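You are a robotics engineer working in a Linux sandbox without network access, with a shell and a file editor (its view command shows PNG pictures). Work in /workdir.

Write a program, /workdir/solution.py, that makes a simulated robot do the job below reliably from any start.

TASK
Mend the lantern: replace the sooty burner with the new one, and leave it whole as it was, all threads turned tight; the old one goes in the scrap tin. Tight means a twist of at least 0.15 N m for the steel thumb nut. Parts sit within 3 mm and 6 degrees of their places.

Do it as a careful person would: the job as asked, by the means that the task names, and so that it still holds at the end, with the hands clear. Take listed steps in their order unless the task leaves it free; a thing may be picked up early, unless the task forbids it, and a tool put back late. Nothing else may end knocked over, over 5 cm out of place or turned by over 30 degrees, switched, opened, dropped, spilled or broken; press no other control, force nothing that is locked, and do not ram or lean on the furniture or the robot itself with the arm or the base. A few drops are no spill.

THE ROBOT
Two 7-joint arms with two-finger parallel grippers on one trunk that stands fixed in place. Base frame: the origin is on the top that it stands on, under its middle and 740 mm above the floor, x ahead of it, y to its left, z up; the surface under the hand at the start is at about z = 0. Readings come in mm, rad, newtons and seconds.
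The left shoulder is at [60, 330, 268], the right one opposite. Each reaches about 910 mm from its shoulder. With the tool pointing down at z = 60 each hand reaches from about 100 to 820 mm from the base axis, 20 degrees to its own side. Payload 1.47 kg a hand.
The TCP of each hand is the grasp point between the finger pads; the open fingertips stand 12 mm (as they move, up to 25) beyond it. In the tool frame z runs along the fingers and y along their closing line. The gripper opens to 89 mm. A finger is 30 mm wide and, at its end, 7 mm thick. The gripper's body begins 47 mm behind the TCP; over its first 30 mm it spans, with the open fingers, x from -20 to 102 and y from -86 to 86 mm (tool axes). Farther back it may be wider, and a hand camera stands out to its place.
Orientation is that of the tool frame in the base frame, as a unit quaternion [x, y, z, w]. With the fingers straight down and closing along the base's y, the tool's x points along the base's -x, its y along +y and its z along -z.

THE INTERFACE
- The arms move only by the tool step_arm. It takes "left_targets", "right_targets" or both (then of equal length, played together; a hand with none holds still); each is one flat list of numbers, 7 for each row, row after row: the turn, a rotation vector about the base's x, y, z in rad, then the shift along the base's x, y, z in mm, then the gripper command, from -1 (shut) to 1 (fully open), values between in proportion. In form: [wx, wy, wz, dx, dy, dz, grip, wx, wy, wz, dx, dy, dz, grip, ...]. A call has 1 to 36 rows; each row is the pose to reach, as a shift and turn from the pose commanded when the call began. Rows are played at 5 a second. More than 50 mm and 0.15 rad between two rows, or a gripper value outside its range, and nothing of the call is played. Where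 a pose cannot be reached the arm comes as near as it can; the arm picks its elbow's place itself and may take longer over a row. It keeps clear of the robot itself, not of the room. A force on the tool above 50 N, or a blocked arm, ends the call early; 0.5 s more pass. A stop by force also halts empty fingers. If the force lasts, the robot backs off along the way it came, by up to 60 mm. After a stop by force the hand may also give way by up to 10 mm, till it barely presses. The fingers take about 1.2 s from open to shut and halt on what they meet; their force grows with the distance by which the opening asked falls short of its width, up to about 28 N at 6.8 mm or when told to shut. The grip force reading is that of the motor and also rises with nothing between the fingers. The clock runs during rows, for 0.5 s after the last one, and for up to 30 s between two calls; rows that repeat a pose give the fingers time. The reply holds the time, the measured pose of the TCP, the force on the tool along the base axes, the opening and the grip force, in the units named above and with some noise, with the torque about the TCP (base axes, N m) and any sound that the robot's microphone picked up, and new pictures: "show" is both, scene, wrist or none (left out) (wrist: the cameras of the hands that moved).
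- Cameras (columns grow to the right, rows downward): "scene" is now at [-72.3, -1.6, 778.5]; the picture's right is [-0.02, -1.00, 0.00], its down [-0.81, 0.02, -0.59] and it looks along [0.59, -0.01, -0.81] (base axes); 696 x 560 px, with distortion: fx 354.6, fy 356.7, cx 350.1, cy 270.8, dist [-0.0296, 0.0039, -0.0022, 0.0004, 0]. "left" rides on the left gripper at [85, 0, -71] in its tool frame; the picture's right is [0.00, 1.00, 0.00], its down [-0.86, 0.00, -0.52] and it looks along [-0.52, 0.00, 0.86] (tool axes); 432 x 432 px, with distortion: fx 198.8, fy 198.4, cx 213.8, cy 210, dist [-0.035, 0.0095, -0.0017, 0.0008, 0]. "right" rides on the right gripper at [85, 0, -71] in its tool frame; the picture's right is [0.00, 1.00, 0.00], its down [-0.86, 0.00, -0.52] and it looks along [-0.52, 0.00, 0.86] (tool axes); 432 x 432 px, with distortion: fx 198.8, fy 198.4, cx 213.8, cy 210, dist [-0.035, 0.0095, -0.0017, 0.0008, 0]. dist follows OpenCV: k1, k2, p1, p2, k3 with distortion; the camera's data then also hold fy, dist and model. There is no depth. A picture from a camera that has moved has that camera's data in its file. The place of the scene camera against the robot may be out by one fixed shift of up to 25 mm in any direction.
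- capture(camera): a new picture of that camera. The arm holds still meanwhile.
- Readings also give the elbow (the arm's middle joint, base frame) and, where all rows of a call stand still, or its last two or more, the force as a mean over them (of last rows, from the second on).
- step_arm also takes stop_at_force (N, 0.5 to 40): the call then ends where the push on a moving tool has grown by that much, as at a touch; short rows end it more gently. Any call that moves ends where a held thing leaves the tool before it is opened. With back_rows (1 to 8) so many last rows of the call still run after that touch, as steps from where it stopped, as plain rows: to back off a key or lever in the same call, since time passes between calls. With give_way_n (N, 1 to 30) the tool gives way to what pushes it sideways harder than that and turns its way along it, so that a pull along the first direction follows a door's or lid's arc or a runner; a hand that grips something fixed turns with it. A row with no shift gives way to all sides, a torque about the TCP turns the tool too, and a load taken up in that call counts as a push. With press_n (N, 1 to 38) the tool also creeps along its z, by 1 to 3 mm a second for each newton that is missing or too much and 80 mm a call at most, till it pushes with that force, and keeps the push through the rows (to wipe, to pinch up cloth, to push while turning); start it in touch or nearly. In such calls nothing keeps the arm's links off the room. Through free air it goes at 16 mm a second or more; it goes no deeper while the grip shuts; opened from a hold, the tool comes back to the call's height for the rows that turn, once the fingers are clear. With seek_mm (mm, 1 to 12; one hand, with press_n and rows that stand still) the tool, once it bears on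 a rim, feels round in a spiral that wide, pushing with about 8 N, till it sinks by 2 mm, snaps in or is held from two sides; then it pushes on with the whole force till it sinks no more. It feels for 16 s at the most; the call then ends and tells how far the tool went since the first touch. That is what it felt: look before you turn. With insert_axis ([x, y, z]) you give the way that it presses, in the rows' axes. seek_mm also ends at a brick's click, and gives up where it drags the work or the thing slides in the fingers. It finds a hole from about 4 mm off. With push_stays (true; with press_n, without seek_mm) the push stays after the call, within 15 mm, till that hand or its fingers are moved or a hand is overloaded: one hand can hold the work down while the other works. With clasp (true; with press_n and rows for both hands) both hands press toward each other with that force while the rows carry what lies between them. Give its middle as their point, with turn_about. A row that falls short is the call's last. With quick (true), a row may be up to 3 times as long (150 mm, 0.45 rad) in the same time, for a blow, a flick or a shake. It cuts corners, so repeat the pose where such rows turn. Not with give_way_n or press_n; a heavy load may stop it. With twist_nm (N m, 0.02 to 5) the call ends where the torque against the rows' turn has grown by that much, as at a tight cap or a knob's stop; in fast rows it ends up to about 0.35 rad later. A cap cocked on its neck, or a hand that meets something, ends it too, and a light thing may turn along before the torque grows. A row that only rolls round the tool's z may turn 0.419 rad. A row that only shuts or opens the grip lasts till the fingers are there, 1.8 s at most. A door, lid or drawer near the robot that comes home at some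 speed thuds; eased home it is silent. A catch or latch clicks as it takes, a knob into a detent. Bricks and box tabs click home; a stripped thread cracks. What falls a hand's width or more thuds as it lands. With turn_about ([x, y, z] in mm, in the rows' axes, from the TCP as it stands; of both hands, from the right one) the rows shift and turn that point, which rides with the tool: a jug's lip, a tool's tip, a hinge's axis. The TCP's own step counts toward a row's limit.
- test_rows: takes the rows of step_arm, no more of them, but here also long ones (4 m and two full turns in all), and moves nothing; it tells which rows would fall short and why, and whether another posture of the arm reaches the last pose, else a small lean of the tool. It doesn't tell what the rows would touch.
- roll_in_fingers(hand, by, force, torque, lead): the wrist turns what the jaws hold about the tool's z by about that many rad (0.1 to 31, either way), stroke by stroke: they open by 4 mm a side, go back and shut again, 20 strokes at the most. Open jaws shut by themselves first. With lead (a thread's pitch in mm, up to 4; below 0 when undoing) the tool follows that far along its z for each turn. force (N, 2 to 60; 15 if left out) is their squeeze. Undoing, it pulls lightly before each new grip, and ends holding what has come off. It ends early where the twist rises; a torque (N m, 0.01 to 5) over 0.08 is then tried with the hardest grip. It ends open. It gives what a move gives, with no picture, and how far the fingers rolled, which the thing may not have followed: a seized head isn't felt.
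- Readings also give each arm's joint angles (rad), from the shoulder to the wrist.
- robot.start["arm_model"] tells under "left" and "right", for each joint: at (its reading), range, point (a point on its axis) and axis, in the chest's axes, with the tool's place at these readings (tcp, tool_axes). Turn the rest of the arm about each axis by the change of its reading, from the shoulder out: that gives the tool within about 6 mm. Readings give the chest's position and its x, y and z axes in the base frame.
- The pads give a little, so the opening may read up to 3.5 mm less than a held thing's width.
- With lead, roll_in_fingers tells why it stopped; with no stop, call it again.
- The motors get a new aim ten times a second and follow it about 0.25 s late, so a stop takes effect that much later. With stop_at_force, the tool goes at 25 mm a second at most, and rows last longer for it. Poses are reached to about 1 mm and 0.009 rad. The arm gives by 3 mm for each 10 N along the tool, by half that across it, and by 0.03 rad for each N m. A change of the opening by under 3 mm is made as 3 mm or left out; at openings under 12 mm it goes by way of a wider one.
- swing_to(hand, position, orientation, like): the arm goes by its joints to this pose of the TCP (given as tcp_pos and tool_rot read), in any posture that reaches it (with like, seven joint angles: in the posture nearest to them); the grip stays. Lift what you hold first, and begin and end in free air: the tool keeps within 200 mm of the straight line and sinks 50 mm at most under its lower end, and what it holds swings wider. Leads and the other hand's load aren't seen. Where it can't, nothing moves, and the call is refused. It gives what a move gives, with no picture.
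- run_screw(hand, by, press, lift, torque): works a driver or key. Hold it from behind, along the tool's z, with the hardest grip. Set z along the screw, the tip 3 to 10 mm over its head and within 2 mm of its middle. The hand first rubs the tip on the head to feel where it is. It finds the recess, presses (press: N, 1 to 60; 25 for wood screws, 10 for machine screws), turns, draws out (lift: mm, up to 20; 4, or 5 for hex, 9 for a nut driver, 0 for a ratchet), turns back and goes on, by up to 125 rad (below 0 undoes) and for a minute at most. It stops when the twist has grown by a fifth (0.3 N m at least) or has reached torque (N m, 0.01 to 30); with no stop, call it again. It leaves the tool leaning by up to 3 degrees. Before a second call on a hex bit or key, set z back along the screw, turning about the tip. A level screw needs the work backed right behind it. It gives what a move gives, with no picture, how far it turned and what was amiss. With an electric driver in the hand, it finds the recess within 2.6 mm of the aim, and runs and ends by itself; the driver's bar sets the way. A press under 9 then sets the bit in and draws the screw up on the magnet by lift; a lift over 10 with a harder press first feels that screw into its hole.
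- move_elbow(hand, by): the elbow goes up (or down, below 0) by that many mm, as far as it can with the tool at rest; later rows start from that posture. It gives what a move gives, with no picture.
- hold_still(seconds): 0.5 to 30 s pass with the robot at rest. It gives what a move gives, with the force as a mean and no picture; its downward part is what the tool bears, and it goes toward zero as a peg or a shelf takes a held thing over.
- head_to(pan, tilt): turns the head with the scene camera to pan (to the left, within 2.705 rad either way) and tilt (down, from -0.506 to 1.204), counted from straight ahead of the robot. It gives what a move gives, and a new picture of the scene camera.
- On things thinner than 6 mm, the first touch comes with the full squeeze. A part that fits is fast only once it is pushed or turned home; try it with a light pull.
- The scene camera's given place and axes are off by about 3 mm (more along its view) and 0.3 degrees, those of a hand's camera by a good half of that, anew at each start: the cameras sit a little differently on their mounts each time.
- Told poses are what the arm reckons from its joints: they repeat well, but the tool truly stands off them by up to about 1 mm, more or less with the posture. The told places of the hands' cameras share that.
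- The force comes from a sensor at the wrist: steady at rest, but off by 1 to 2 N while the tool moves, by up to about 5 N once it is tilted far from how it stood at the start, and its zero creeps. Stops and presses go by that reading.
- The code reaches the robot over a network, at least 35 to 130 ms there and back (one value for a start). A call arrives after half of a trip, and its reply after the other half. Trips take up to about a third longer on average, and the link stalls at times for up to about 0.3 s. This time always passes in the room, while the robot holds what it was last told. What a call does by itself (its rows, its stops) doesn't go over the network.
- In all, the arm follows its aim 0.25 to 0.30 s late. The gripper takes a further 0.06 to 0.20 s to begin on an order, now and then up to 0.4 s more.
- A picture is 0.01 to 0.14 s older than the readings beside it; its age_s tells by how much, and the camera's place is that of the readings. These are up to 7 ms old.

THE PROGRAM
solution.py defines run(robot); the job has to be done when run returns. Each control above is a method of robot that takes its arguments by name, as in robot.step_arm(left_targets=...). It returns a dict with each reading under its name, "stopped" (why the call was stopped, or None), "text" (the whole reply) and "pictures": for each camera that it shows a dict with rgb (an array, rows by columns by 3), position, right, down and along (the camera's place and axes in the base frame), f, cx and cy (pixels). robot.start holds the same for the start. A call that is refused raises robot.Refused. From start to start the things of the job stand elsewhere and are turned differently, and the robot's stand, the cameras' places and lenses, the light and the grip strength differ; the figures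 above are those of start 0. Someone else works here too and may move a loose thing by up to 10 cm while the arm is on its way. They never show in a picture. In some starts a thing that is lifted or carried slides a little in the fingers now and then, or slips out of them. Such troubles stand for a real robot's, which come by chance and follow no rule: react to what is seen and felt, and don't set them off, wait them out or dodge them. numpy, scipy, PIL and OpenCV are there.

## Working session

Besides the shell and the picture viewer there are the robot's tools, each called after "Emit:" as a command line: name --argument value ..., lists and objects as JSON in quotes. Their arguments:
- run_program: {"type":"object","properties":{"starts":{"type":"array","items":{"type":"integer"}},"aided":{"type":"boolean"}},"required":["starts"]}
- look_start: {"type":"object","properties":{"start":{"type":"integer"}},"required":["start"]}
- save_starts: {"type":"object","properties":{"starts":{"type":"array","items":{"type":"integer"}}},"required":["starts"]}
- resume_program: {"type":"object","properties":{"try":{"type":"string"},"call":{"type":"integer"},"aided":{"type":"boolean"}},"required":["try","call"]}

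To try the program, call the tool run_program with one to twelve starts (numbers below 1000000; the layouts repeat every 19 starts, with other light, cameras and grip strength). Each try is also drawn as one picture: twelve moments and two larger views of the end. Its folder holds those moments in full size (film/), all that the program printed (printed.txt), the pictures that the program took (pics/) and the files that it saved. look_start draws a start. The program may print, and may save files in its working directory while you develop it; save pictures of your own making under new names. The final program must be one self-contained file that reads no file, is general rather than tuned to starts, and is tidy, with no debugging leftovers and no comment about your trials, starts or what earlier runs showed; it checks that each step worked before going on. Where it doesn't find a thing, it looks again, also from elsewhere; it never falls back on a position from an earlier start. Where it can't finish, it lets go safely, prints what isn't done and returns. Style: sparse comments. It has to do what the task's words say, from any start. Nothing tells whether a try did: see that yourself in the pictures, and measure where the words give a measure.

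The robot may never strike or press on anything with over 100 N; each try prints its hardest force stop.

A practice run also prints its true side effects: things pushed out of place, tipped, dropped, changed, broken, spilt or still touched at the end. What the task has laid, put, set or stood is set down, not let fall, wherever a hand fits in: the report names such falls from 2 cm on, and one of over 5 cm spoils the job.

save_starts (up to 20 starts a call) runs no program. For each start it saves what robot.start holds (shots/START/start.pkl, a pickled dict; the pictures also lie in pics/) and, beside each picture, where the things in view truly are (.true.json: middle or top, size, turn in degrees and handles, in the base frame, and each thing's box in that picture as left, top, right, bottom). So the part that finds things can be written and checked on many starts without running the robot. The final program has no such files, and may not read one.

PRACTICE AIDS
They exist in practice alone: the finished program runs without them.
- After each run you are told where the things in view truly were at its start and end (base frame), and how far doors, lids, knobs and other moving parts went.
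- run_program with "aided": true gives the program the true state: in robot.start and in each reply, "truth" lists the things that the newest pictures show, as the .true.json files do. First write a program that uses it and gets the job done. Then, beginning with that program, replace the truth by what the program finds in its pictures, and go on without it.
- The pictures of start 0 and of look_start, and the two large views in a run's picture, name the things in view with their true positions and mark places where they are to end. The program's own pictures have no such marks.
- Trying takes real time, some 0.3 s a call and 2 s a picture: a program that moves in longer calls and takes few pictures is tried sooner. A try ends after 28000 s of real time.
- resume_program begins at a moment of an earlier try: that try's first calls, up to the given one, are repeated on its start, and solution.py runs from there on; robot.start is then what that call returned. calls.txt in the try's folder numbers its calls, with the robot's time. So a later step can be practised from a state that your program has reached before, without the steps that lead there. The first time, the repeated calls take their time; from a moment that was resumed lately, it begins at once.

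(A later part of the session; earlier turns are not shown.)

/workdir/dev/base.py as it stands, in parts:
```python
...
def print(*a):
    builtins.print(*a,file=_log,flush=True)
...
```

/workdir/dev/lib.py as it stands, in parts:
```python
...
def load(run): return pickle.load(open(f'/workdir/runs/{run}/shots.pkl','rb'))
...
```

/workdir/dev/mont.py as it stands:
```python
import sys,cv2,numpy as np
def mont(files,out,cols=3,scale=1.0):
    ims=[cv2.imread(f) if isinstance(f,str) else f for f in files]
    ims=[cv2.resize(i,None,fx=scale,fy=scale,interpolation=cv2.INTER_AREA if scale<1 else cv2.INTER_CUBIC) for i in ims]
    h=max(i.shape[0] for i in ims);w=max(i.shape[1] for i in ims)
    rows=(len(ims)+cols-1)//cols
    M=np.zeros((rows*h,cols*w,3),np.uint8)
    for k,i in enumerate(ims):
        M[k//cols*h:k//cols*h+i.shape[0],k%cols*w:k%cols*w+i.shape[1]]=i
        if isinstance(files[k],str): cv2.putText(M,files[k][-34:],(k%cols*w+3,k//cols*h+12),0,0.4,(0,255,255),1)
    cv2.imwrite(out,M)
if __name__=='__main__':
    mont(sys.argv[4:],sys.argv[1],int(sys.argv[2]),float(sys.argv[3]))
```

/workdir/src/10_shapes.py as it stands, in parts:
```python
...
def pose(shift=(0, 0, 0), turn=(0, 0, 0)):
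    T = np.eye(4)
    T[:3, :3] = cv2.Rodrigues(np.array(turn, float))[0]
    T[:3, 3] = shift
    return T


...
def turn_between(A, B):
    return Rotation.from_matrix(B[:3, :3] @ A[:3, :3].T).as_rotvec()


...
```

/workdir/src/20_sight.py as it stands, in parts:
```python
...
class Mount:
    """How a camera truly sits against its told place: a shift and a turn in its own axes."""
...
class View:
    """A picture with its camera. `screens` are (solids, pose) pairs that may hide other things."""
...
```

```bash
cd /workdir && cat src/20_sight.py && cat dev/lib.py
```

```text
# ---------------------------------------------------------------- fitting shapes to pictures

class Mount:
    """How a camera truly sits against its told place: a shift and a turn in its own axes."""

    def __init__(self, shift, turn):
        self.error = np.zeros(6)
        self.certainty = np.diag([shift ** -2.0] * 3 + [turn ** -2.0] * 3)


class View:
    """A picture with its camera. `screens` are (solids, pose) pairs that may hide other things."""

    def __init__(self, picture, mount, screens=()):
        self.rgb = np.asarray(picture["rgb"], np.float32)
        self.told = np.eye(4)
        self.told[:3] = np.array([picture[key] for key in ("right", "down", "along", "position")]).T
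        self.focal = np.array([picture["f"], picture.get("fy", picture["f"])])
        self.centre = np.array([picture["cx"], picture["cy"]]) + PIXEL_ORIGIN
        self.dist = picture.get("dist", (0, 0, 0, 0, 0))
        self.mount, self.screens = mount, list(screens)
        self.open = np.ones(self.rgb.shape[:2], np.float32)

    @property
    def camera(self):
        return self.told @ pose(self.mount.error[:3], self.mount.error[3:])

    def pixels(self, local):
        depth = np.maximum(local[..., 2], 1e-3)
        x, y = np.clip(local[..., 0] / depth, -3, 3), np.clip(local[..., 1] / depth, -3, 3)
        k1, k2, p1, p2, k3 = self.dist
        r2 = np.minimum(x * x + y * y, 3)
        k = 1 + r2 * (k1 + r2 * (k2 + r2 * k3))
        bent = np.stack([x * k + 2 * p1 * x * y + p2 * (r2 + 2 * x * x),
                         y * k + p1 * (r2 + 2 * y * y) + 2 * p2 * x * y], -1)
        return bent * self.focal + self.centre

    def project(self, points):
        return self.pixels(apply(inverse(self.camera), points))

    @cached_property
    def tones(self):
        """Log brightness, warmth (red over blue) and greenness."""
        r, g, b = np.moveaxis(np.log(cv2.GaussianBlur(self.rgb, (0, 0), 0.6) + 40), -1, 0)
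        return np.dstack([(r + g + b) / 3, r - b, 2 * g - r - b])


PIXEL_ORIGIN = 0.0


def sample(image, pixels):
    flat = pixels.reshape(-1, 2).astype(np.float32)
    grid = np.resize(flat, (len(flat) // 1024 + 1, 1024, 2))
    values = cv2.remap(image, grid, None, cv2.INTER_LINEAR)
    return values.reshape(-1, *image.shape[2:])[:len(flat)].reshape(*pixels.shape[:-1], *image.shape[2:])


def hidden(solids, eye, points):
    """Which points lie behind one of the solids, seen from eye."""
    covered = np.zeros(len(points), bool)
    for solid in solids:
        if solid.planes is None:
            continue
        rate = (points - eye) @ solid.planes[:, :3].T + 1e-9
        cross = -(solid.planes[:, :3] @ eye + solid.planes[:, 3] + 0.25) / rate
        enter = np.where(rate < 0, cross, 0).max(1)
        leave = np.where(rate > 0, cross, 1).min(1)
        covered |= np.maximum(enter, 0) < np.minimum(leave, 1)
    return covered


class Outline:
    """Points on the visible outlines of a shape, in its own frame, with their normals in the picture."""

    def __init__(self, shape, T, view, spacing=2.5):
        to_camera = inverse(view.camera) @ T
        rows, looks = [np.zeros((0, 6))], []
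        for solid in shape:
            local = apply(to_camera, solid.points)
            if solid.look is None or local[:, 2].min() < 5:
                continue
            order = cv2.convexHull((1e3 * local[:, :2] / local[:, 2:]).astype(np.float32), returnPoints=False)[:, 0]
            order = np.append(order, order[0])
            corners = solid.points[order]
            run = np.append(0, np.cumsum(norm(np.diff(view.pixels(local[order]), axis=0)) + 1e-6))
            stops = np.arange(spacing / 2, run[-1], spacing)
            side = np.searchsorted(run, stops) - 1
            along = corners[side + 1] - corners[side]
            points = corners[side] + along * ((stops - run[side]) / np.diff(run)[side])[:, None]
            way = view.pixels(apply(to_camera, points + 0.01 * along)) - view.pixels(apply(to_camera, points))
            way /= norm(way)[:, None] + 1e-12
            rows.append(np.c_[points, way[:, 1], -way[:, 0], np.full(len(points), solid.weight)])
            looks += [solid.look] * len(points)
        rows = np.vstack(rows)
        eye, world = view.camera[:3, 3], apply(T, rows[:, :3])
        keep = ~hidden(shape, apply(inverse(T), eye), rows[:, :3])
        self.whole = rows[keep, 5].sum()
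        for solids, S in view.screens:
            keep &= ~hidden(solids, apply(inverse(S), eye), apply(inverse(S), world))
        pixels = view.project(world)
        for reach in (-3, 3):
            keep &= sample(view.open, pixels + reach * rows[:, 3:5]) > 0.99
        self.view, self.looks = view, np.array(looks, str)[keep]
        self.points, self.normals, self.weights = rows[keep, :3], rows[keep, 3:5], rows[keep, 5]

    def strength(self, step, bend):
        """How well changes of tone across the outline (step: outward slope) suit each point's look."""
        light, warm, green = np.moveaxis(step, -1, 0)
        anything = np.sqrt(light ** 2 + warm ** 2 + green ** 2)
        kinds = {"blue": np.maximum(warm, 0) + 0.25 * abs(light),
                 "pale": 1.5 * np.maximum(warm, 0),
                 "brass": 0.6 * np.maximum(-warm - green, 0) + 0.5 * abs(light),
                 "hole": np.maximum(light, 0),
                 "line": 2 * np.maximum(-bend[..., 0], 0)}
        for look, value in kinds.items():
            anything = np.where(self.looks == look, value, anything)
        return anything

    def match(self, poses, blur):
        """Mean edge strength under the outline for each of many poses."""
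        tones = cv2.GaussianBlur(self.view.tones, (0, 0), blur)
        to_camera = inverse(self.view.camera) @ poses
        pixels = self.view.pixels(self.points @ to_camera[:, :3, :3].transpose(0, 2, 1) + to_camera[:, None, :3, 3])
        reach = self.normals * (0.6 + blur)
        inner, middle, outer = (sample(tones, pixels + k * reach) for k in (-1, 0, 1))
        strength = self.strength(outer - inner, outer + inner - 2 * middle)
        return strength / (strength + 0.15) @ self.weights

    def offsets(self, T, reach):
        """How far the nearest clear edge lies from each point, in pixels, and how clear it is."""
        steps = np.arange(-reach - 2, reach + 2.1, 0.5)
        pixels = self.view.project(apply(T, self.points)) + steps[:, None, None] * self.normals
        along = self.normals[:, ::-1] * (1, -1)
        tones = sum(sample(self.view.tones, pixels + k * along) for k in (-1, 0, 1)) / 3
        strength = self.strength(2 * gaussian_filter1d(tones, 1, 0, 1, mode="nearest"),
                                 4 * gaussian_filter1d(tones - tones.mean(0), 1.6, 0, 2, mode="nearest"))
        peaks = strength[1:-1] * ((strength[1:-1] >= strength[2:]) & (strength[1:-1] > strength[:-2]))
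        best = np.argmax(np.sqrt(peaks) * np.exp(-0.7 * (steps[1:-1, None] / reach) ** 2), 0)
        index = np.arange(len(best))
        before, top, after = (strength[best + k, index] for k in (0, 1, 2))
        fine = np.clip(0.25 * (after - before) / (2 * top - before - after + 1e-9), -0.25, 0.25)
        top = peaks[best, index]
        return steps[best + 1] + fine, top ** 2 / (top ** 2 + 0.04 ** 2)


ON_TABLE = (50, 50, 0, 0, 0, 1.0)
ROUND_ON_TABLE = (50, 50, 0, 0, 0, 0)


def search(shape, T, views, span, step, yaws=(0.0,)):
    """The best of the poses on a level grid about T."""
    shifts = np.arange(-span, span + step / 2, step)
    best, best_score = T, -1.0
    for yaw in yaws:
        middle = pose(turn=(0, 0, yaw)) @ T
        middle[:3, 3] = T[:3, 3]
        poses = np.repeat(middle[None], len(shifts) ** 2, 0)
        poses[:, :2, 3] += list(product(shifts, shifts))
        score, weight = np.zeros(len(poses)), 5.0
        for view in views:
            blur = max(0.5, 0.45 * step * view.focal[0] / gap(view.camera, T))
            outline = Outline(shape, middle, view, 2.5 + blur)
            if len(outline.points):
                score += outline.match(poses, blur)
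                weight += outline.weights.sum()
        if score.max() / weight > best_score:
            best, best_score = poses[score.argmax()], score.max() / weight
    return best, best_score


def refine(shape, T, views, freedom=ON_TABLE, reaches=(4, 3, 2, 1.5, 1.5), calibrate=False):
    """Draw the outline onto the pictures' edges. Returns the pose and the share of it that is met.

    freedom: how far the pose may be off, as shifts along and turns about its own axes.
    calibrate: the views are of one camera, whose mount is fitted too.
    """
    mount = views[0].mount
    prior = np.zeros((13, 13))
    prior[:6, :6] = np.diag((np.array(freedom, float) + 1e-6) ** -2)
    prior[6:12, 6:12] = mount.certainty if calibrate else 1e12 * np.eye(6)
    prior[12, 12] = 0.3 ** -2
    total, quality = np.zeros(13), 0.0
    for reach in reaches:
        normal, pull, met, seen, whole = prior.copy(), -prior @ total, 0.0, 0.0, 0.0
        for view in views:
            outline = Outline(shape, T, view)
            whole += outline.whole
            if len(outline.points) < 4:
                continue
            offset, clear = outline.offsets(T, reach)
            offset -= total[12]
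            to_camera = inverse(view.camera) @ T
            local = apply(to_camera, outline.points)
            slope = ((view.pixels(local[:, None] + 0.01 * np.eye(3)) - view.pixels(local)[:, None])
                     * outline.normals[:, None]).sum(-1) / 0.01
            own = slope @ to_camera[:3, :3]
            rows = np.c_[own, np.cross(outline.points, own), -slope, -np.cross(local, slope), np.ones(len(own))]
            weight = outline.weights * clear / (1 + (offset / (0.4 * reach)) ** 2) / 1.5 ** 2
            normal += rows.T @ (rows * weight[:, None])
            pull += rows.T @ (weight * offset)
            met += outline.weights @ (clear * (abs(offset) < 1.2))
            seen += outline.weights.sum()
        change = np.linalg.solve(normal, pull)
        total += change
        T = T @ pose(change[:3], change[3:6])
        if calibrate:
            mount.error = mount.error + change[6:12]
        quality = met / max(seen, 0.35 * whole, 1e-6)
    if calibrate:
        mount.certainty = inverse(inverse(normal)[6:12, 6:12])
    return T, quality
import glob,sys,pickle,json,time
sys.path.insert(0,'/workdir/dev')
exec(compile(''.join(open(f).read() for f in sorted(glob.glob('/workdir/src/*.py'))),'ALL','exec'))
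from mont import mont
np.set_printoptions(suppress=True,precision=2,linewidth=160)
def load(run): return pickle.load(open(f'/workdir/runs/{run}/shots.pkl','rb'))
_CT=np.eye(4); _CT[:3,:3]=Rotation.from_matrix(np.array([[0,1,0],[-0.856,0,-0.517],[-0.517,0,0.856]]).T).as_matrix(); _CT[:3,3]=[85,0,-71]
def mkview(s,mount,w=None):
    v=View(s,mount); v.tool=v.told@inverse(_CT)
    if w is not None: v.screens=[(fingers(w),v.tool)]
    return v
def truth(s,name,k=0):
    t=[t for t in s['truth'] if name in t['name']][k]; y=t['yaw']*DEG; c=np.array(t['centre'])
    if 'burner' in t['name']: c[:2]+=6*np.array([-np.sin(y),np.cos(y)])
    return standing(c[0],c[1],t['foot_top_z'][0],y)
def overlay(shape,T,v,size=480,pad=12,text='',res=True):
    o=Outline(shape,T,v); px=v.project(apply(T,o.points))
    if len(px)==0: px=v.project(T[None,:3,3]); res=False
    c=(px.min(0)+px.max(0))/2; half=(px.max(0)-px.min(0)).max()/2+pad; k=size/2/half
    M=np.array([[k,0,size/2-k*c[0]],[0,k,size/2-k*c[1]]])
    im=cv2.warpAffine(((v.rgb[...,::-1]/255)**0.75*255).astype(np.uint8),M,(size,size),flags=cv2.INTER_CUBIC)
    if res:
        off,cl=o.offsets(T,1.5)
        for p,f,q in zip(px,off,cl):
            cv2.circle(im,tuple(np.round(M@[*p,1]).astype(int)),1,(0,255,0) if abs(f)<1.2 and q>0.5 else (0,0,255),-1)
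    cv2.putText(im,text,(3,13),0,0.45,(0,255,255)); return im
def fmt(T): return f'({T[0,3]:.1f} {T[1,3]:.1f} {T[2,3]:.1f} y{yaw_of(T)/DEG:.1f} t{tilt_of(T)/DEG:.1f})'
```

```bash
cd /workdir && cat dev/base.py && cat dev/e21.py && cat dev/k0.py && cat dev/ba.py && cat dev/v3.py
```

```text
import numpy as np, cv2, pickle, time, os
from scipy.spatial.transform import Rotation as Rot

CAM_POS=np.array([85.,0,-71]); 
CAM_R=np.array([[0,1,0],[-0.856,0,-0.517],[-0.517,0,0.856]]).T  # columns right, down, along in tool

def down(yaw):
    # yaw: direction of the tool's x in the base frame
    c,s=np.cos(yaw),np.sin(yaw)
    return np.array([[c,s,0],[s,-c,0],[0,0,-1.]])

def look_pose(cam, target, up=None):
    cam=np.array(cam,float); a=np.array(target,float)-cam; a/=np.linalg.norm(a)
    d=-np.array(up,float); d-=a*(d@a); d/=np.linalg.norm(d)
    r=np.cross(d,a)
    Rc=np.array([r,d,a]).T
    R=Rc@CAM_R.T
    R=Rot.from_matrix(R).as_matrix()
    return cam-R@CAM_POS,R

class Bot:
    def __init__(s,robot):
        s.r=robot; s.last=robot.start; s.n=0
        s.p={h:np.array(s.last[h+'_tcp_pos'],float) for h in ('left','right')}
        s.R={h:Rot.from_quat(s.last[h+'_tool_rot']).as_matrix() for h in ('left','right')}
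        s.g={h:1.0 for h in ('left','right')}
        s.shots=[]
    def meas(s,h):
        return np.array(s.last[h+'_tcp_pos'],float),Rot.from_quat(s.last[h+'_tool_rot']).as_matrix()
    def sync(s,h):
        s.p[h],s.R[h]=s.meas(h)
    def show(s,h,tag=''):
        l=s.last
        R=s.meas(h)[1]
        print(f"[{tag}] t={l['t']} p={l[h+'_tcp_pos']} yaw={np.degrees(np.arctan2(R[1,0],R[0,0])):.1f} F={l[h+'_contact_force']} T={l[h+'_torque']} w={l[h+'_gripper_width']} gf={l[h+'_gripper_force']} q={l[h+'_joint angles']} stop={l['stopped']}")
    def extra(s):
        for ln in s.last['text'].split('\n'):
            if not ln.startswith(('left_','right_','chest','head pan','t:')): print('   >>',ln)
    def move(s,h,p=None,R=None,g=None,v=45.,w=0.14,hold=0,**kw):
        p=s.p[h] if p is None else np.array(p,float); R=s.R[h] if R is None else R
        if g is not None: s.g[h]=g
        while True:
            d=p-s.p[h]; rv=Rot.from_matrix(R@s.R[h].T).as_rotvec()
            n=max(1,int(np.ceil(np.linalg.norm(d)/v)),int(np.ceil(np.linalg.norm(rv)/w)))
            m=min(n,36-hold)
            fr=[(i+1)/n for i in range(m)]
            fr+=[fr[-1]]*hold
            rows=[x for f in fr for x in [*(rv*f),*(d*f),s.g[h]]]
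            s.last=s.r.step_arm(**{h+'_targets':[float(x) for x in rows]},**kw)
            if s.last['stopped']:
                s.sync(h); break
            s.p[h]=s.p[h]+d*fr[-1]; s.R[h]=Rot.from_rotvec(rv*fr[-1]).as_matrix()@s.R[h]
            if m==n: break
        return s.last
    def swing(s,h,p,R,like=None):
        kw={} if like is None else {'like':[float(x) for x in like]}
        s.last=s.r.swing_to(hand=h,position=[float(x) for x in p],orientation=[float(x) for x in Rot.from_matrix(R).as_quat()],**kw)
        s.p[h]=np.array(p,float); s.R[h]=R
    def snap(s,cam,tag):
        r=s.r.capture(camera=cam)
        pic=dict(r['pictures'][cam]); pic['tag']=tag; pic['truth']=r.get('truth'); pic['read']={k:v for k,v in r.items() if k not in('pictures','truth','text')}
        s.shots.append(pic)
        return r
    def dump(s):
        pickle.dump(s.shots,open('shots.pkl','wb'))
def gcmd(w): return float(np.clip(w/89*2-1,-1,1))
def tr(r,names=('base','nut','hood','globe','burner')):
    for t in r.get('truth') or []:
        if any(n in t['name'] for n in names): print('     T',t['name'],t.get('centre'),t['yaw'],t.get('tilt'),t.get('foot_top_z'))
def brief(b,h,tag=''):
    l=b.last; R=b.meas(h)[1]
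    print(f"[{tag}] t={l['t']} p={l[h+'_tcp_pos']} yaw={np.degrees(np.arctan2(R[1,0],R[0,0])):.1f} F={l[h+'_contact_force']} T={l[h+'_torque']} w={l[h+'_gripper_width']} gf={l[h+'_gripper_force']}",l['stopped'] or '')
    for ln in l['text'].split('\n'):
        if not ln.startswith(('left_','right_','chest','head pan','t:')) and 'joints allow' not in ln and 'so far' not in ln: print('   >>',ln)
import builtins
_log=open('log.txt','w')
def print(*a):
    builtins.print(*a,file=_log,flush=True)
def rows(b,h,steps,**kw):
    # steps: absolute (p, R, g)
    out=[]
    for p,R,g in steps:
        out+=[*Rot.from_matrix(R@b.R[h].T).as_rotvec(),*(np.array(p)-b.p[h]),g]
    b.last=b.r.step_arm(**{h+'_targets':[float(x) for x in out]},**kw)
    b.p[h],b.R[h],b.g[h]=np.array(steps[-1][0],float),steps[-1][1],steps[-1][2]
    if b.last['stopped']: b.sync(h)
    return b.last
def find(r,name):
    return [t for t in r['truth'] if name in t['name']]
def run(robot):
    b=Bot(robot)
    def shot(h,tag):
        l=b.last; b.snap(h,tag); b.shots[-1].update(hand=h,p=l[h+'_tcp_pos'],q=l[h+'_tool_rot'],w=l[h+'_gripper_width'])
    try:
        for h in ('left','right'): shot(h,'start')
        L=np.array([506.2,-81.7,0]); B=np.array([493,94,0.])
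        b.move('left',[450,200,400],down(-1.6)); b.move('left',[450,300,400],down(0))
        h='right'
        b.move(h,[420,-200,350],down(1.6)); b.move(h,[480,-100,300],down(0))
        for a,z,w in ((0,300,89),(-120,260,89),(-60,250,70),(0,250,50),(60,250,36),(120,250,20),(180,250,4)):
            b.move(h,L+[0,0,z],down(np.radians(a)),g=gcmd(w),hold=3); shot(h,'lantern')
        b.move(h,[420,-220,350],down(1.6))
        h='left'
        b.move(h,B+[0,0,300],down(0))
        for a,z,w in ((0,160,89),(30,100,70),(90,90,50),(140,80,36),(60,60,36),(0,70,28)):
            b.move(h,B+[0,0,z],down(np.radians(a)),g=gcmd(w),hold=3); shot(h,'burner')
        b.move(h,B+[0,0,300]); b.move(h,[300,37,150],down(-1),hold=3); shot(h,'tin')
    finally:
        b.dump()
import numpy as np,cv2,pickle,sys
sys.path.insert(0,'dev')
from vis import proj
from mont import mont
from scipy.spatial.transform import Rotation as Rot
CH=[((0,0,268),0),((0,0,0),-90),((0,-293,0),90),((52.5,0,0),90),((77.5,-342.5,0),90),((0,0,0),90),((76,97,0),-90)]
def frames(h,q):
    p=np.array([60.,-330,0]);R=np.eye(3);out=[(p,R)]
    q=np.array(q,float); q[3]=np.pi-q[3]
    for (o,a),t in zip(CH,q):
        p=p+R@o;R=R@Rot.from_euler('XZ',[np.radians(a),t]).as_matrix();out.append((p,R))
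    out[-1]=(p+R@[0,0,150],R)
    M=np.diag([1,-1,1]) if h=='left' else np.eye(3)
    return [(M@p,M@R) for p,R in out]
CAPS=[(0,(0,0,40),(0,0,268),47),(0,(0,0,0),(0,0,1),63),(0,(-60,0,25),(-80,0,25),25),
(2,(0,0,0),(0,0,70),49),(2,(0,0,75),(0,-110,75),46),(2,(0,-120,70),(0,-130,0),48),(2,(0,-130,0),(0,-220,0),47),
(3,(0,0,-70),(52,0,0),48),(4,(0,0,0),(0,0,50),46),(4,(0,0,52),(60,-60,50),42),(4,(60,-60,50),(77,-100,0),42),(4,(77,-100,0),(77,-200,0),43),
(5,(0,0,-140),(0,30,-70),40),(5,(0,30,-70),(0,40,0),36),(6,(0,0,0),(76,0,0),42),(6,(76,-5,0),(76,97,0),41),
(7,(0,-20,-80),(0,-10,-150),36),(7,(0,20,-80),(0,10,-150),36),(7,(40,0,-135),(95,0,-82),17),(7,(-45,-15,-100),(-45,15,-100),22),
(7,(0,70,-45),(0,50,0),16),(7,(0,-70,-45),(0,-50,0),16)]
def draw(im,pic,F,caps,col):
    m=np.zeros(im.shape[:2],np.uint8)
    u=Rot.random(150,random_state=0).apply([0,0,1])
    for k,a,b,r in caps:
        p,R=F[k]
        for t in np.linspace(0,1,int(np.linalg.norm(np.subtract(a,b))/r*3)+2):
            P=p+R@(np.array(a)*(1-t)+np.array(b)*t)+u*r
            if ((P-pic['position'])@pic['along']).min()<60: continue
            cv2.fillConvexPoly(m,cv2.convexHull(np.clip(proj(pic,P),-3000,3000).astype(np.int32)),255)
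    c,_=cv2.findContours(m,cv2.RETR_LIST,cv2.CHAIN_APPROX_NONE); cv2.drawContours(im,c,-1,col,1)
if __name__=='__main__':
    ims=[]
    S=[pickle.load(open(f'shots/{i}/start.pkl','rb')) for i in range(19)]
    # scene camera place against pan and tilt
    A=[];B=[]
    for s in S:
        pan,t=s['head pan, tilt']; R=Rot.from_euler('ZY',[pan,t]).as_matrix(); Rz=Rot.from_euler('z',pan).as_matrix()
        A.append(np.c_[np.eye(3),Rz[:,:1],R[:,[0,2]]]); B.append(s['pictures']['scene']['position'])
    x=np.linalg.lstsq(np.vstack(A),np.hstack(B),rcond=None); print(x[0].round(1),x[1])
    for i in (2,5,9,11,12,17):
        s=S[i]; pic=s['pictures']['scene']; im=pic['rgb'][:,:,::-1].copy()
        for h in ('left','right'):
            F=frames(h,s[h+'_joint angles']); print(np.round(F[-1][0]-s[h+'_tcp_pos'],1),np.round((F[-1][1].T@Rot.from_quat(s[h+'_tool_rot']).as_matrix()).ravel(),3))
            draw(im,pic,F,CAPS,(0,0,255))
        MAST=[(0,(0,0,100),(-170,0,750),20),(0,(-80,0,90),(50,0,90),32),(0,(0,0,0),(0,0,30),55)]
        draw(im,pic,[(np.zeros(3),np.eye(3))],MAST,(0,255,0))
        ims.append(im)
    for pic in pickle.load(open('runs/015_start17/shots.pkl','rb')):
        im=pic['rgb'][:,:,::-1].copy(); draw(im,pic,frames('right',s['right_joint angles']),CAPS,(0,0,255));draw(im,pic,[(np.zeros(3),np.eye(3))],MAST,(0,255,0)); ims.append(cv2.resize(im[:350,:400],None,fx=1.6,fy=1.6))
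    mont(ims,'dev/a.png',3,0.9)
# bundle adjustment of shape dimensions; groups: dict(make, T, views, free)
from lib import *
def undist(v,px):
    xy=(px-v.centre)/v.focal
    for _ in range(6): xy=xy+(px-v.pixels(np.c_[xy,np.ones(len(xy))]))/v.focal
    return xy
def edges(shape,T,v,reach):
    out=[]
    for k,s in enumerate(shape): s.w0=s.weight; s.weight=k+1.0
    o=Outline(shape,T,v,1.5)
    for s in shape: s.weight=s.w0
    if len(o.points)<3: return out
    off,cl=o.offsets(T,reach); px=v.project(apply(T,o.points))+off[:,None]*o.normals
    for k in range(len(shape)):
        m=(o.weights==k+1)&(cl>0.6)&(abs(off)<reach*1.2)
        if m.sum()>1: out.append((k,undist(v,px[m])))
    return out
def resid(shape,T,v,E):
    M=inverse(v.camera)@T; out=[np.zeros(0)]
    for k,xy in E:
        L=apply(M,shape[k].points); P=L[:,:2]/L[:,2:]; H=P[cv2.convexHull((P*1e3).astype(np.float32),returnPoints=False)[:,0]]
        d=np.roll(H,-1,0)-H; n=np.c_[d[:,1],-d[:,0]]/(norm(d)[:,None]+1e-12)
        out.append((xy@n.T-(n*H).sum(1)).max(1)*v.focal[0])
    return np.concatenate(out)
def adjust(dims,groups,reaches=(3,2,1.5,1.5),sd=1.5,fixed=(),fit_mounts=True):
    keys=[k for k in dims if k not in fixed]; d0=dict(dims); nk=len(keys)
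    mounts=list({id(v.mount):v.mount for g in groups for v in g['views']}.values()); mi={id(m):nk+6*i for i,m in enumerate(mounts)}
    g0=nk+6*len(mounts); N=g0+6*len(groups); eps=[.02]*3+[2e-4]*3
    for reach in reaches:
        makes={g['make'] for g in groups}
        sh={m:m(dims) for m in makes}; shk={m:[m({**dims,k:dims[k]+0.02}) for k in keys] for m in makes}
        H=np.zeros((N,N)); b=np.zeros(N); allr=[]
        for i,k in enumerate(keys): H[i,i]+=sd**-2; b[i]-=(dims[k]-d0[k])*sd**-2
        for m in mounts:
            j=mi[id(m)]; C=np.diag([1.2**-2]*3+[0.002**-2]*3); H[j:j+6,j:j+6]+=C if fit_mounts else 1e12*np.eye(6); b[j:j+6]-=C@m.error
        for gi,g in enumerate(groups):
            j=g0+6*gi; H[j:j+6,j:j+6]+=np.diag((np.array(g['free'],float)+1e-6)**-2); S=sh[g['make']]
            for v in g['views']:
                E=edges(S,g['T'],v,reach); r=resid(S,g['T'],v,E); allr.append(r); J=[]
                J+=[(resid(s,g['T'],v,E)-r)/0.02 for s in shk[g['make']]]
                for a in range(6):
                    v.mount.error[a]+=eps[a]; J.append((resid(S,g['T'],v,E)-r)/eps[a]); v.mount.error[a]-=eps[a]
                for a in range(6):
                    e=np.eye(6)[a]*eps[a]; J.append((resid(S,g['T']@pose(e[:3],e[3:]),v,E)-r)/eps[a])
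                J=np.array(J).T; w=1/(1+(r/(0.4*reach))**2); idx=np.r_[0:nk,mi[id(v.mount)]:mi[id(v.mount)]+6,j:j+6]
                H[np.ix_(idx,idx)]+=J.T@(J*w[:,None]); b[idx]-=J.T@(w*r)
        x=np.linalg.solve(H,b)
        for i,k in enumerate(keys): dims[k]+=x[i]
        for m in mounts: m.error=m.error+x[mi[id(m)]:mi[id(m)]+6]
        for gi,g in enumerate(groups): e=x[g0+6*gi:g0+6*gi+6]; g['T']=g['T']@pose(e[:3],e[3:])
        print('median |r|',np.median(abs(np.concatenate(allr))).round(3))
    sig=np.sqrt(np.diag(inverse(H)))
    print(' '.join(f'{k}={dims[k]:.2f}({sig[i]:.2f})' for i,k in enumerate(keys)))
    return mounts
from ba import *
def fing(d):
    i=44.4; out=[]
    for s in (-1,1):
        out+=[block('hole',(-d['px'],d['px']),(s*(i+d['pi']),s*(i+3)),(d['pz0'],d['pz'])),
              block('hole',(-d['qx'],d['qx']),(s*(i+d['qi']),s*(i+d['qo'])),(-28,d['qz'])),
              block('hole',(-d['bx'],d['bx']),(s*(i+5),s*(i+d['bo'])),(-35,d['bz'])),
              block(None,(-20,20),(s*(i-3),s*(i+50)),(-80,-20))]
    return out
dims=dict(px=15,pi=0,pz0=-27,pz=11.5,qx=16,qi=2,qo=7.5,qz=12,bx=9,bo=13,bz=-2)
G=[]
for i in range(19):
    s=pickle.load(open(f'shots/{i}/start.pkl','rb'))
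    for h in HANDS:
        v=mkview(s['pictures'][h],Mount(1.2,0.002))
        tool=np.eye(4); tool[:3,:3]=Rotation.from_quat(s[h+'_tool_rot']).as_matrix(); tool[:3,3]=s[h+'_tcp_pos']
        G.append(dict(make=fing,T=v.tool,views=[v],free=[0]*6,rel=inverse(tool)@v.told,w=s[h+'_gripper_width']))
        refine(fing(dims),v.tool,[v],[0]*6,(6,4,3,2),True)
np.set_printoptions(precision=4); print(np.mean([g['rel'] for g in G],0),np.std([g['rel'] for g in G],0)[:3,3],set(g['w'] for g in G)); print(s['pictures']['left']['position'],s['pictures']['left']['right']); np.set_printoptions(precision=2)
M=adjust(dims,G,(3,2,1.5,1.5,1.5),fixed=('pz0','pi','px'))
E=np.array([m.error for m in M]); E[:,3:]/=DEG; print(E.mean(0),E.std(0)); print(E[34:36])
mont([overlay(fing(dims),g['T'],g['views'][0],size=600)[200:400] for g in G[:8]],'dev/a.png',2)
```

```bash
cd /workdir && cat > dev/v4.py <<'EOF'
from ba import *
np.set_printoptions(precision=3)
for r in ('17','36','55','74','93','112'):
    S=load('022_start'+r); print(r,len(S))
    for s in S:
        tool=np.eye(4); tool[:3,:3]=Rotation.from_quat(s['q']).as_matrix(); tool[:3,3]=s['p']
        v=View(s,Mount(1,1)); rel=inverse(tool)@v.told
        if r in('17','36') or s['tag']=='start': print('  ',s['hand'],s['tag'],s['w'],rel[:3,3],turn_between(_CT if False else pose(),pose())[:0],Rotation.from_matrix(rel[:3,:3]).as_rotvec(),s.get('age_s'))
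print(S[3].keys()); print(S[3]['position'],S[3]['right'],S[3]['p'],S[3]['q'])
for t in S[3]['truth']: print(t)
EOF
sed -i 's/_CT if False else //' dev/v4.py; python dev/v4.py
```

```text
17 16
   left start 88.8 [ 85.1  -0.9 -70.3] [] [-0.426 -0.426  1.53 ] 0.026
   right start 88.8 [ 84.802   0.83  -70.1  ] [] [-0.425 -0.425  1.529] 0.041
   right lantern 88.8 [ 85.201  -0.589 -70.201] [] [-0.427 -0.427  1.53 ] 0.045
   right lantern 88.8 [ 84.585   0.211 -70.423] [] [-0.426 -0.425  1.53 ] 0.039
   right lantern 70.0 [ 84.648  -0.034 -70.169] [] [-0.427 -0.427  1.53 ] 0.027
   right lantern 50.2 [ 84.94  -0.47 -70.33] [] [-0.425 -0.427  1.529] 0.015
   right lantern 36.0 [ 85.425  -0.413 -70.081] [] [-0.427 -0.426  1.531] 0.047
   right lantern 20.1 [ 85.455   0.203 -70.367] [] [-0.425 -0.424  1.529] 0.035
   right lantern 4.0 [ 84.88   0.45 -70.06] [] [-0.426 -0.427  1.53 ] 0.043
   left burner 88.8 [ 85.202   0.73  -70.5  ] [] [-0.425 -0.426  1.53 ] 0.04
   left burner 70.0 [ 84.963   0.599 -70.422] [] [-0.427 -0.426  1.53 ] 0.041
   left burner 50.2 [ 84.1    -0.238 -70.6  ] [] [-0.426 -0.425  1.53 ] 0.039
   left burner 36.0 [ 84.745  -0.618 -70.455] [] [-0.426 -0.426  1.53 ] 0.014
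   left burner 36.0 [ 84.184   0.364 -70.087] [] [-0.425 -0.428  1.53 ] 0.045
   left burner 28.1 [ 85.341   0.559 -70.231] [] [-0.427 -0.427  1.53 ] 0.026
   left tin 28.1 [ 85.861   0.263 -70.017] [] [-0.427 -0.428  1.528] 0.032
36 16
   left start 88.8 [ 84.5   0.9 -70.5] [] [-0.426 -0.424  1.529] 0.03
   right start 88.8 [ 85.34  -0.33 -70.13] [] [-0.426 -0.425  1.528] 0.031
   right lantern 88.8 [ 84.819   0.44  -70.14 ] [] [-0.426 -0.426  1.529] 0.035
   right lantern 88.8 [ 85.812   0.077 -70.686] [] [-0.426 -0.424  1.53 ] 0.033
   right lantern 70.0 [ 85.639   0.91  -70.213] [] [-0.428 -0.428  1.529] 0.034
   right lantern 50.0 [ 84.698   0.639 -70.3  ] [] [-0.425 -0.427  1.529] 0.03
   right lantern 36.0 [ 84.368   0.14  -70.416] [] [-0.424 -0.426  1.528] 0.015
   right lantern 20.0 [ 84.691  -0.337 -70.163] [] [-0.422 -0.426  1.529] 0.02
   right lantern 4.1 [ 85.203  -0.378 -70.303] [] [-0.425 -0.426  1.53 ] 0.025
   left burner 88.8 [ 85.659  -0.759 -70.373] [] [-0.425 -0.428  1.529] 0.039
   left burner 70.0 [ 85.56   -0.17  -70.265] [] [-0.425 -0.426  1.529] 0.033
   left burner 50.0 [ 85.9     0.1   -70.522] [] [-0.426 -0.425  1.528] 0.038
   left burner 36.0 [ 85.042   0.702 -70.759] [] [-0.425 -0.426  1.528] 0.043
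   left burner 36.0 [ 86.032   0.214 -70.2  ] [] [-0.425 -0.428  1.527] 0.039
   left burner 28.0 [ 85.342  -0.67  -70.128] [] [-0.427 -0.427  1.529] 0.044
   left tin 28.0 [ 84.407  -0.535 -70.529] [] [-0.427 -0.426  1.53 ] 0.039
55 16
   left start 88.8 [ 85.542   0.529 -70.329] [] [-0.427 -0.427  1.526] 0.118
   right start 88.8 [ 84.7    -0.069 -70.3  ] [] [-0.427 -0.427  1.527] 0.114
74 16
   left start 88.8 [ 85.401   0.529 -70.5  ] [] [-0.425 -0.427  1.529] 0.071
   right start 88.8 [ 84.5  -0.4 -70.3] [] [-0.425 -0.426  1.529] 0.072
93 16
   left start 88.8 [ 85.2  -0.2 -70.5] [] [-0.427 -0.426  1.527] 0.043
   right start 88.8 [ 84.701   0.631 -70.4  ] [] [-0.426 -0.425  1.526] 0.049
112 16
   left start 88.8 [ 85.4   0.4 -70.5] [] [-0.426 -0.424  1.53 ] 0.026
   right start 88.8 [ 84.7  -0.2 -70.3] [] [-0.427 -0.425  1.53 ] 0.056
dict_keys(['position', 'right', 'down', 'along', 'f', 'cx', 'cy', 'fy', 'dist', 'model', 'age_s', 'rgb', 'tag', 'truth', 'read', 'hand', 'p', 'q', 'w'])
[ 357.4 -151.1  413.9] [0.795 0.606 0.001] [408.6, -218.6, 343.6] [0.443, 0.896, 0.0, 0.001]
{'name': 'lantern base', 'centre': [506.0, -82.0, 84.0], 'size': [132.0, 132.0, 167.0], 'yaw': 179.0, 'tilt': 0, 'foot_top_z': [0.0, 167.0]}
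{'name': 'new burner', 'centre': [489.0, 98.0, 21.0], 'size': [58.0, 70.0, 42.0], 'yaw': -136.0, 'tilt': 0, 'foot_top_z': [0.0, 42.0]}
{'name': 'lantern globe', 'centre': [506.0, -82.0, 100.0], 'size': [76.0, 76.0, 100.0], 'yaw': 179.0, 'tilt': 0, 'foot_top_z': [50.0, 150.0]}
{'name': 'lantern hood', 'centre': [506.0, -82.0, 178.0], 'size': [124.0, 61.0, 68.0], 'yaw': 179.0, 'tilt': 0, 'foot_top_z': [144.0, 212.0]}
{'name': 'steel thumb nut', 'centre': [558.0, -83.0, 163.0], 'size': [24.0, 24.0, 15.0], 'yaw': 179.0, 'tilt': 0, 'foot_top_z': [156.0, 171.0]}
{'name': 'steel thumb nut', 'centre': [454.0, -81.0, 163.0], 'size': [24.0, 24.0, 15.0], 'yaw': 179.0, 'tilt': 0, 'foot_top_z': [156.0, 171.0]}
{'name': 'sooty burner', 'centre': [506.0, -75.0, 57.0], 'size': [58.0, 70.0, 42.0], 'yaw': 179.0, 'tilt': 0, 'foot_top_z': [36.0, 78.0]}
{'name': 'lan scrap', 'top': [300.0, 37.0, 4.0], 'size': [114.0, 94.0], 'yaw': -158.0}
{'name': 'scrap tin', 'centre': [300.0, 37.0, 14.0], 'size': [120.0, 100.0, 28.0], 'yaw': -158.0, 'tilt': 0, 'foot_top_z': [0.0, 28.0]}
```

```bash
cd /workdir && cat > dev/v4.py <<'EOF'
from ba import *
import lib
np.set_printoptions(precision=2)
CT=pose((85.1,0,-70.3),(-0.426,-0.426,1.529))
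for r in ('17','36','55','74','93','112'):
    S=load('022_start'+r); print(r,len(S))
    for s in S[2:]:
        v=View(s,Mount(1,1)); T=v.told@inverse(CT)
        print('  ',s['hand'],s['tag'],np.array(s['p']),T[:3,3])
EOF
python dev/v4.py | head -100; cat runs/022_start112/calls.txt | head -30; cat runs/022_start112/printed.txt | head
```

```text
17 16
   right lantern [506.1 -81.2 300. ] [506.15 -80.57 299.96]
   right lantern [506.4 -81.4 259.6] [506.44 -80.86 259.68]
   right lantern [506.6 -81.2 250.4] [506.44 -80.68 250.36]
   right lantern [506.8 -81.2 250.5] [506.62 -80.62 250.55]
   right lantern [506.4 -81.5 250.1] [506.09 -80.99 249.93]
   right lantern [506.2 -81.6 249.7] [506.21 -81.07 249.66]
   right lantern [506.5 -81.4 250.5] [506.74 -81.07 250.3 ]
   left burner [492.5  94.1 159.9] [492.64  93.5  160.06]
   left burner [493.   94.2  99.6] [493.11  93.6   99.8 ]
   left burner [493.2  93.6  90. ] [492.94  92.66  90.23]
   left burner [493.3  94.1  79.9] [493.14  93.37  80.03]
   left burner [493.4  93.9  59.7] [493.04  93.03  59.51]
   left burner [492.9  93.9  70.2] [493.06  93.42  70.23]
   left tin [299.6  37.6 149.8] [299.76  36.93 149.66]
36 16
   right lantern [506.5 -81.9 299.6] [506.2  -82.3  299.46]
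   right lantern [506.6 -81.3 259.8] [506.05 -81.95 260.04]
   right lantern [506.6 -81.6 249.9] [506.06 -82.38 249.99]
   right lantern [506.7 -81.5 250. ] [506.28 -82.03 250.03]
   right lantern [506.8 -81.4 249.9] [506.58 -82.02 249.91]
   right lantern [506.1 -81.7 250.2] [505.77 -82.17 249.88]
   right lantern [506.3 -81.7 250.2] [506.14 -82.18 250.13]
   left burner [493.4  94.4 160.5] [493.89  95.31 160.66]
   left burner [493.2  94.1 100.3] [493.5   94.56 100.22]
   left burner [492.9  94.4  89.8] [493.14  95.22  90.  ]
   left burner [493.   94.2  79.9] [493.43  94.7   80.31]
   left burner [493.3  94.   60.4] [493.88  94.68  60.36]
   left burner [493.4  93.7  70.4] [493.53  94.35  70.36]
   left tin [300.1  36.9 149.7] [300.16  37.76 149.93]
55 16
   right lantern [506.3 -81.6 300. ] [506.61 -81.93 299.99]
   right lantern [506.2 -81.6 260.2] [506.35 -81.87 260.62]
   right lantern [506.8 -81.1 249.8] [507.01 -81.59 249.78]
   right lantern [506.6 -80.9 249.8] [506.65 -81.6  249.83]
   right lantern [506.3 -81.4 249.7] [506.77 -81.78 249.73]
   right lantern [506.4 -81.1 249.9] [506.61 -81.57 250.19]
   right lantern [506.6 -81.5 250. ] [507.12 -81.74 250.47]
   left burner [493.5  93.9 160.1] [492.95  94.11 160.16]
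   left burner [493.7  93.9  99.9] [493.26  93.93  99.84]
   left burner [493.   94.1  90.2] [492.9   94.47  90.33]
   left burner [493.5  94.1  79.4] [493.08  94.53  79.88]
   left burner [493.4  93.8  60.2] [493.24  94.09  60.56]
   left burner [493.1  94.3  70.2] [492.69  94.3   70.09]
   left tin [299.8  37.3 149.6] [299.48  37.49 149.61]
74 16
   right lantern [ 403.4 -225.9  365.1] [ 403.84 -226.71  364.96]
   right lantern [ 403.4 -225.9  365.1] [ 403.84 -226.71  364.96]
   right lantern [ 403.5 -226.   355.1] [ 403.83 -226.7   355.2 ]
   right lantern [ 403.8 -225.9  354.9] [ 404.1  -226.3   354.83]
   right lantern [ 403.6 -226.3  355. ] [ 403.75 -227.03  354.97]
   right lantern [ 403.6 -226.2  354.8] [ 403.8  -226.83  354.78]
   right lantern [ 403.7 -226.1  354.9] [ 403.69 -226.95  354.91]
   left burner [492.6  94.2 160.5] [492.02  94.7  160.61]
   left burner [492.9  94.3 100.4] [492.31  95.05 100.59]
   left burner [493.2  94.2  90. ] [492.68  94.63  90.05]
   left burner [492.8  93.8  80.5] [492.24  94.41  80.66]
   left burner [492.6  94.   59.8] [492.11  94.49  59.77]
   left burner [492.7  94.7  70.7] [492.26  94.97  70.65]
   left tin [300.1  37.8 150.3] [299.77  38.17 150.44]
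93 16
   right lantern [ 406.2 -223.   342.5] [ 406.41 -222.36  342.51]
   right lantern [ 406.2 -223.   342.5] [ 406.41 -222.35  342.51]
   right lantern [ 406.4 -222.9  332.3] [ 406.51 -222.17  332.13]
   right lantern [ 406.4 -223.1  332.5] [ 406.35 -222.47  332.3 ]
   right lantern [ 406.3 -223.2  332.5] [ 406.28 -222.7   332.39]
   right lantern [ 405.9 -222.8  332.4] [ 405.97 -222.28  332.27]
   right lantern [ 406.2 -223.   332. ] [ 406.4  -222.5   331.96]
   left burner [492.6  94.7 159.9] [492.79  93.8  160.22]
   left burner [493.   95.  100.6] [493.04  94.16 100.59]
   left burner [492.7  94.4  90.6] [492.9   93.9   90.54]
   left burner [492.9  94.3  79.7] [493.2   93.87  80.08]
   left burner [492.8  94.3  60.4] [493.09  93.8   60.82]
   left burner [493.1  94.7  70.4] [493.01  94.03  70.32]
   left tin [299.5  37.4 150.1] [299.25  36.88 150.26]
112 16
   right lantern [ 408.6 -218.5  343.7] [ 409.1 -218.6  343.7]
   right lantern [ 408.6 -218.6  343.6] [ 409.09 -218.71  343.6 ]
   right lantern [ 409.5 -219.1  333.8] [ 409.79 -219.26  333.6 ]
   right lantern [ 409.4 -218.6  333.1] [ 409.89 -218.78  333.36]
   right lantern [ 409.4 -218.5  333.5] [ 409.62 -218.55  333.57]
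   right lantern [ 409.6 -218.3  332.9] [ 409.68 -218.39  333.24]
   right lantern [ 409.  -218.8  333.5] [ 409.25 -218.92  333.34]
   left burner [493.5  93.9 160.6] [492.82  94.1  160.68]
   left burner [493.   94.5 100.1] [492.41  94.85 100.25]
   left burner [493.3  94.2  89.9] [492.57  94.44  90.05]
   left burner [493.2  93.8  80.2] [492.57  94.32  80.44]
   left burner [493.3  94.4  59.9] [492.86  95.02  60.02]
   left burner [493.5  94.5  69.9] [492.73  95.06  70.23]
   left tin [300.3  37.3 150.1] [299.88  37.54 150.3 ]
1 0.1 s capture
2 0.2 s capture
3 3.2 s step_arm
4 6.3 s step_arm
5 8.5 s step_arm
6 9.3 s step_arm
7 10.2 s step_arm
8 10.3 s capture
9 11.1 s step_arm
10 11.2 s capture
11 14.1 s step_arm
12 14.2 s capture
13 17.0 s step_arm
14 17.1 s capture
15 20.0 s step_arm
16 20.1 s capture
17 22.9 s step_arm
18 23.0 s capture
19 25.9 s step_arm
20 26.0 s capture
21 29.0 s step_arm
22 31.6 s step_arm
23 34.5 s step_arm
24 34.6 s capture
25 36.6 s step_arm
26 36.7 s capture
27 39.5 s step_arm
28 39.6 s capture
29 42.3 s step_arm
30 42.4 s capture
```

```bash
cd /workdir && ls runs/022_start112 runs/022_start112/film; cat runs/022_start112/printed.txt; cat runs/022_start112/log.txt; ls runs/*.png 2>/dev/null | head
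```

```text
runs/022_start112:
calls.txt
film
film.png
log.txt
pics
printed.txt
shots.pkl
solution.py

runs/022_start112/film:
00_0s.png
01_6s.png
02_14s.png
03_14s.png
04_20s.png
05_26s.png
06_32s.png
07_37s.png
08_42s.png
09_42s.png
10_49s.png
11_54s.png
```

View /workdir/runs/022_start112/film.png

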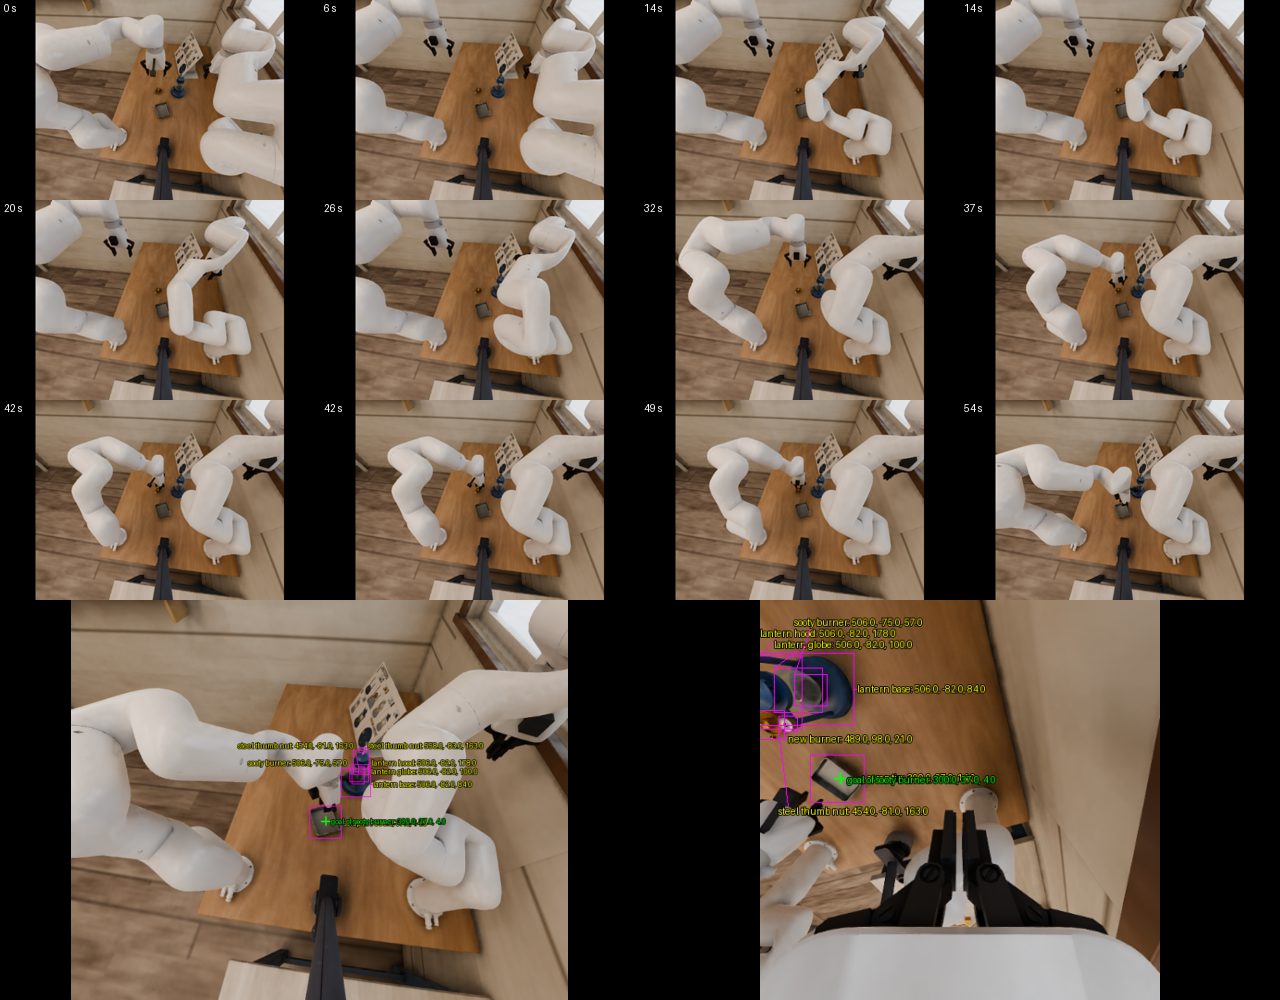

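```bash
cd /workdir
cat > dev/v5.py <<'EOF'
from ba import *
S=load('022_start17'); ims=[]
for k in (9,10,11,12,15):
    s=S[k]; im=((s['rgb'][...,::-1]/255.)**0.5*255).astype(np.uint8)[215:375,90:340]
    ims.append(cv2.resize(im,None,fx=3,fy=3,interpolation=cv2.INTER_CUBIC))
s=S[8]; im=((s['rgb'][...,::-1]/255.)**0.5*255).astype(np.uint8)[215:375,90:340]
ims.append(cv2.resize(im,None,fx=3,fy=3,interpolation=cv2.INTER_CUBIC))
mont(ims,'dev/a.png',2)
EOF
python dev/v5.py
```

```text
(no output)
```

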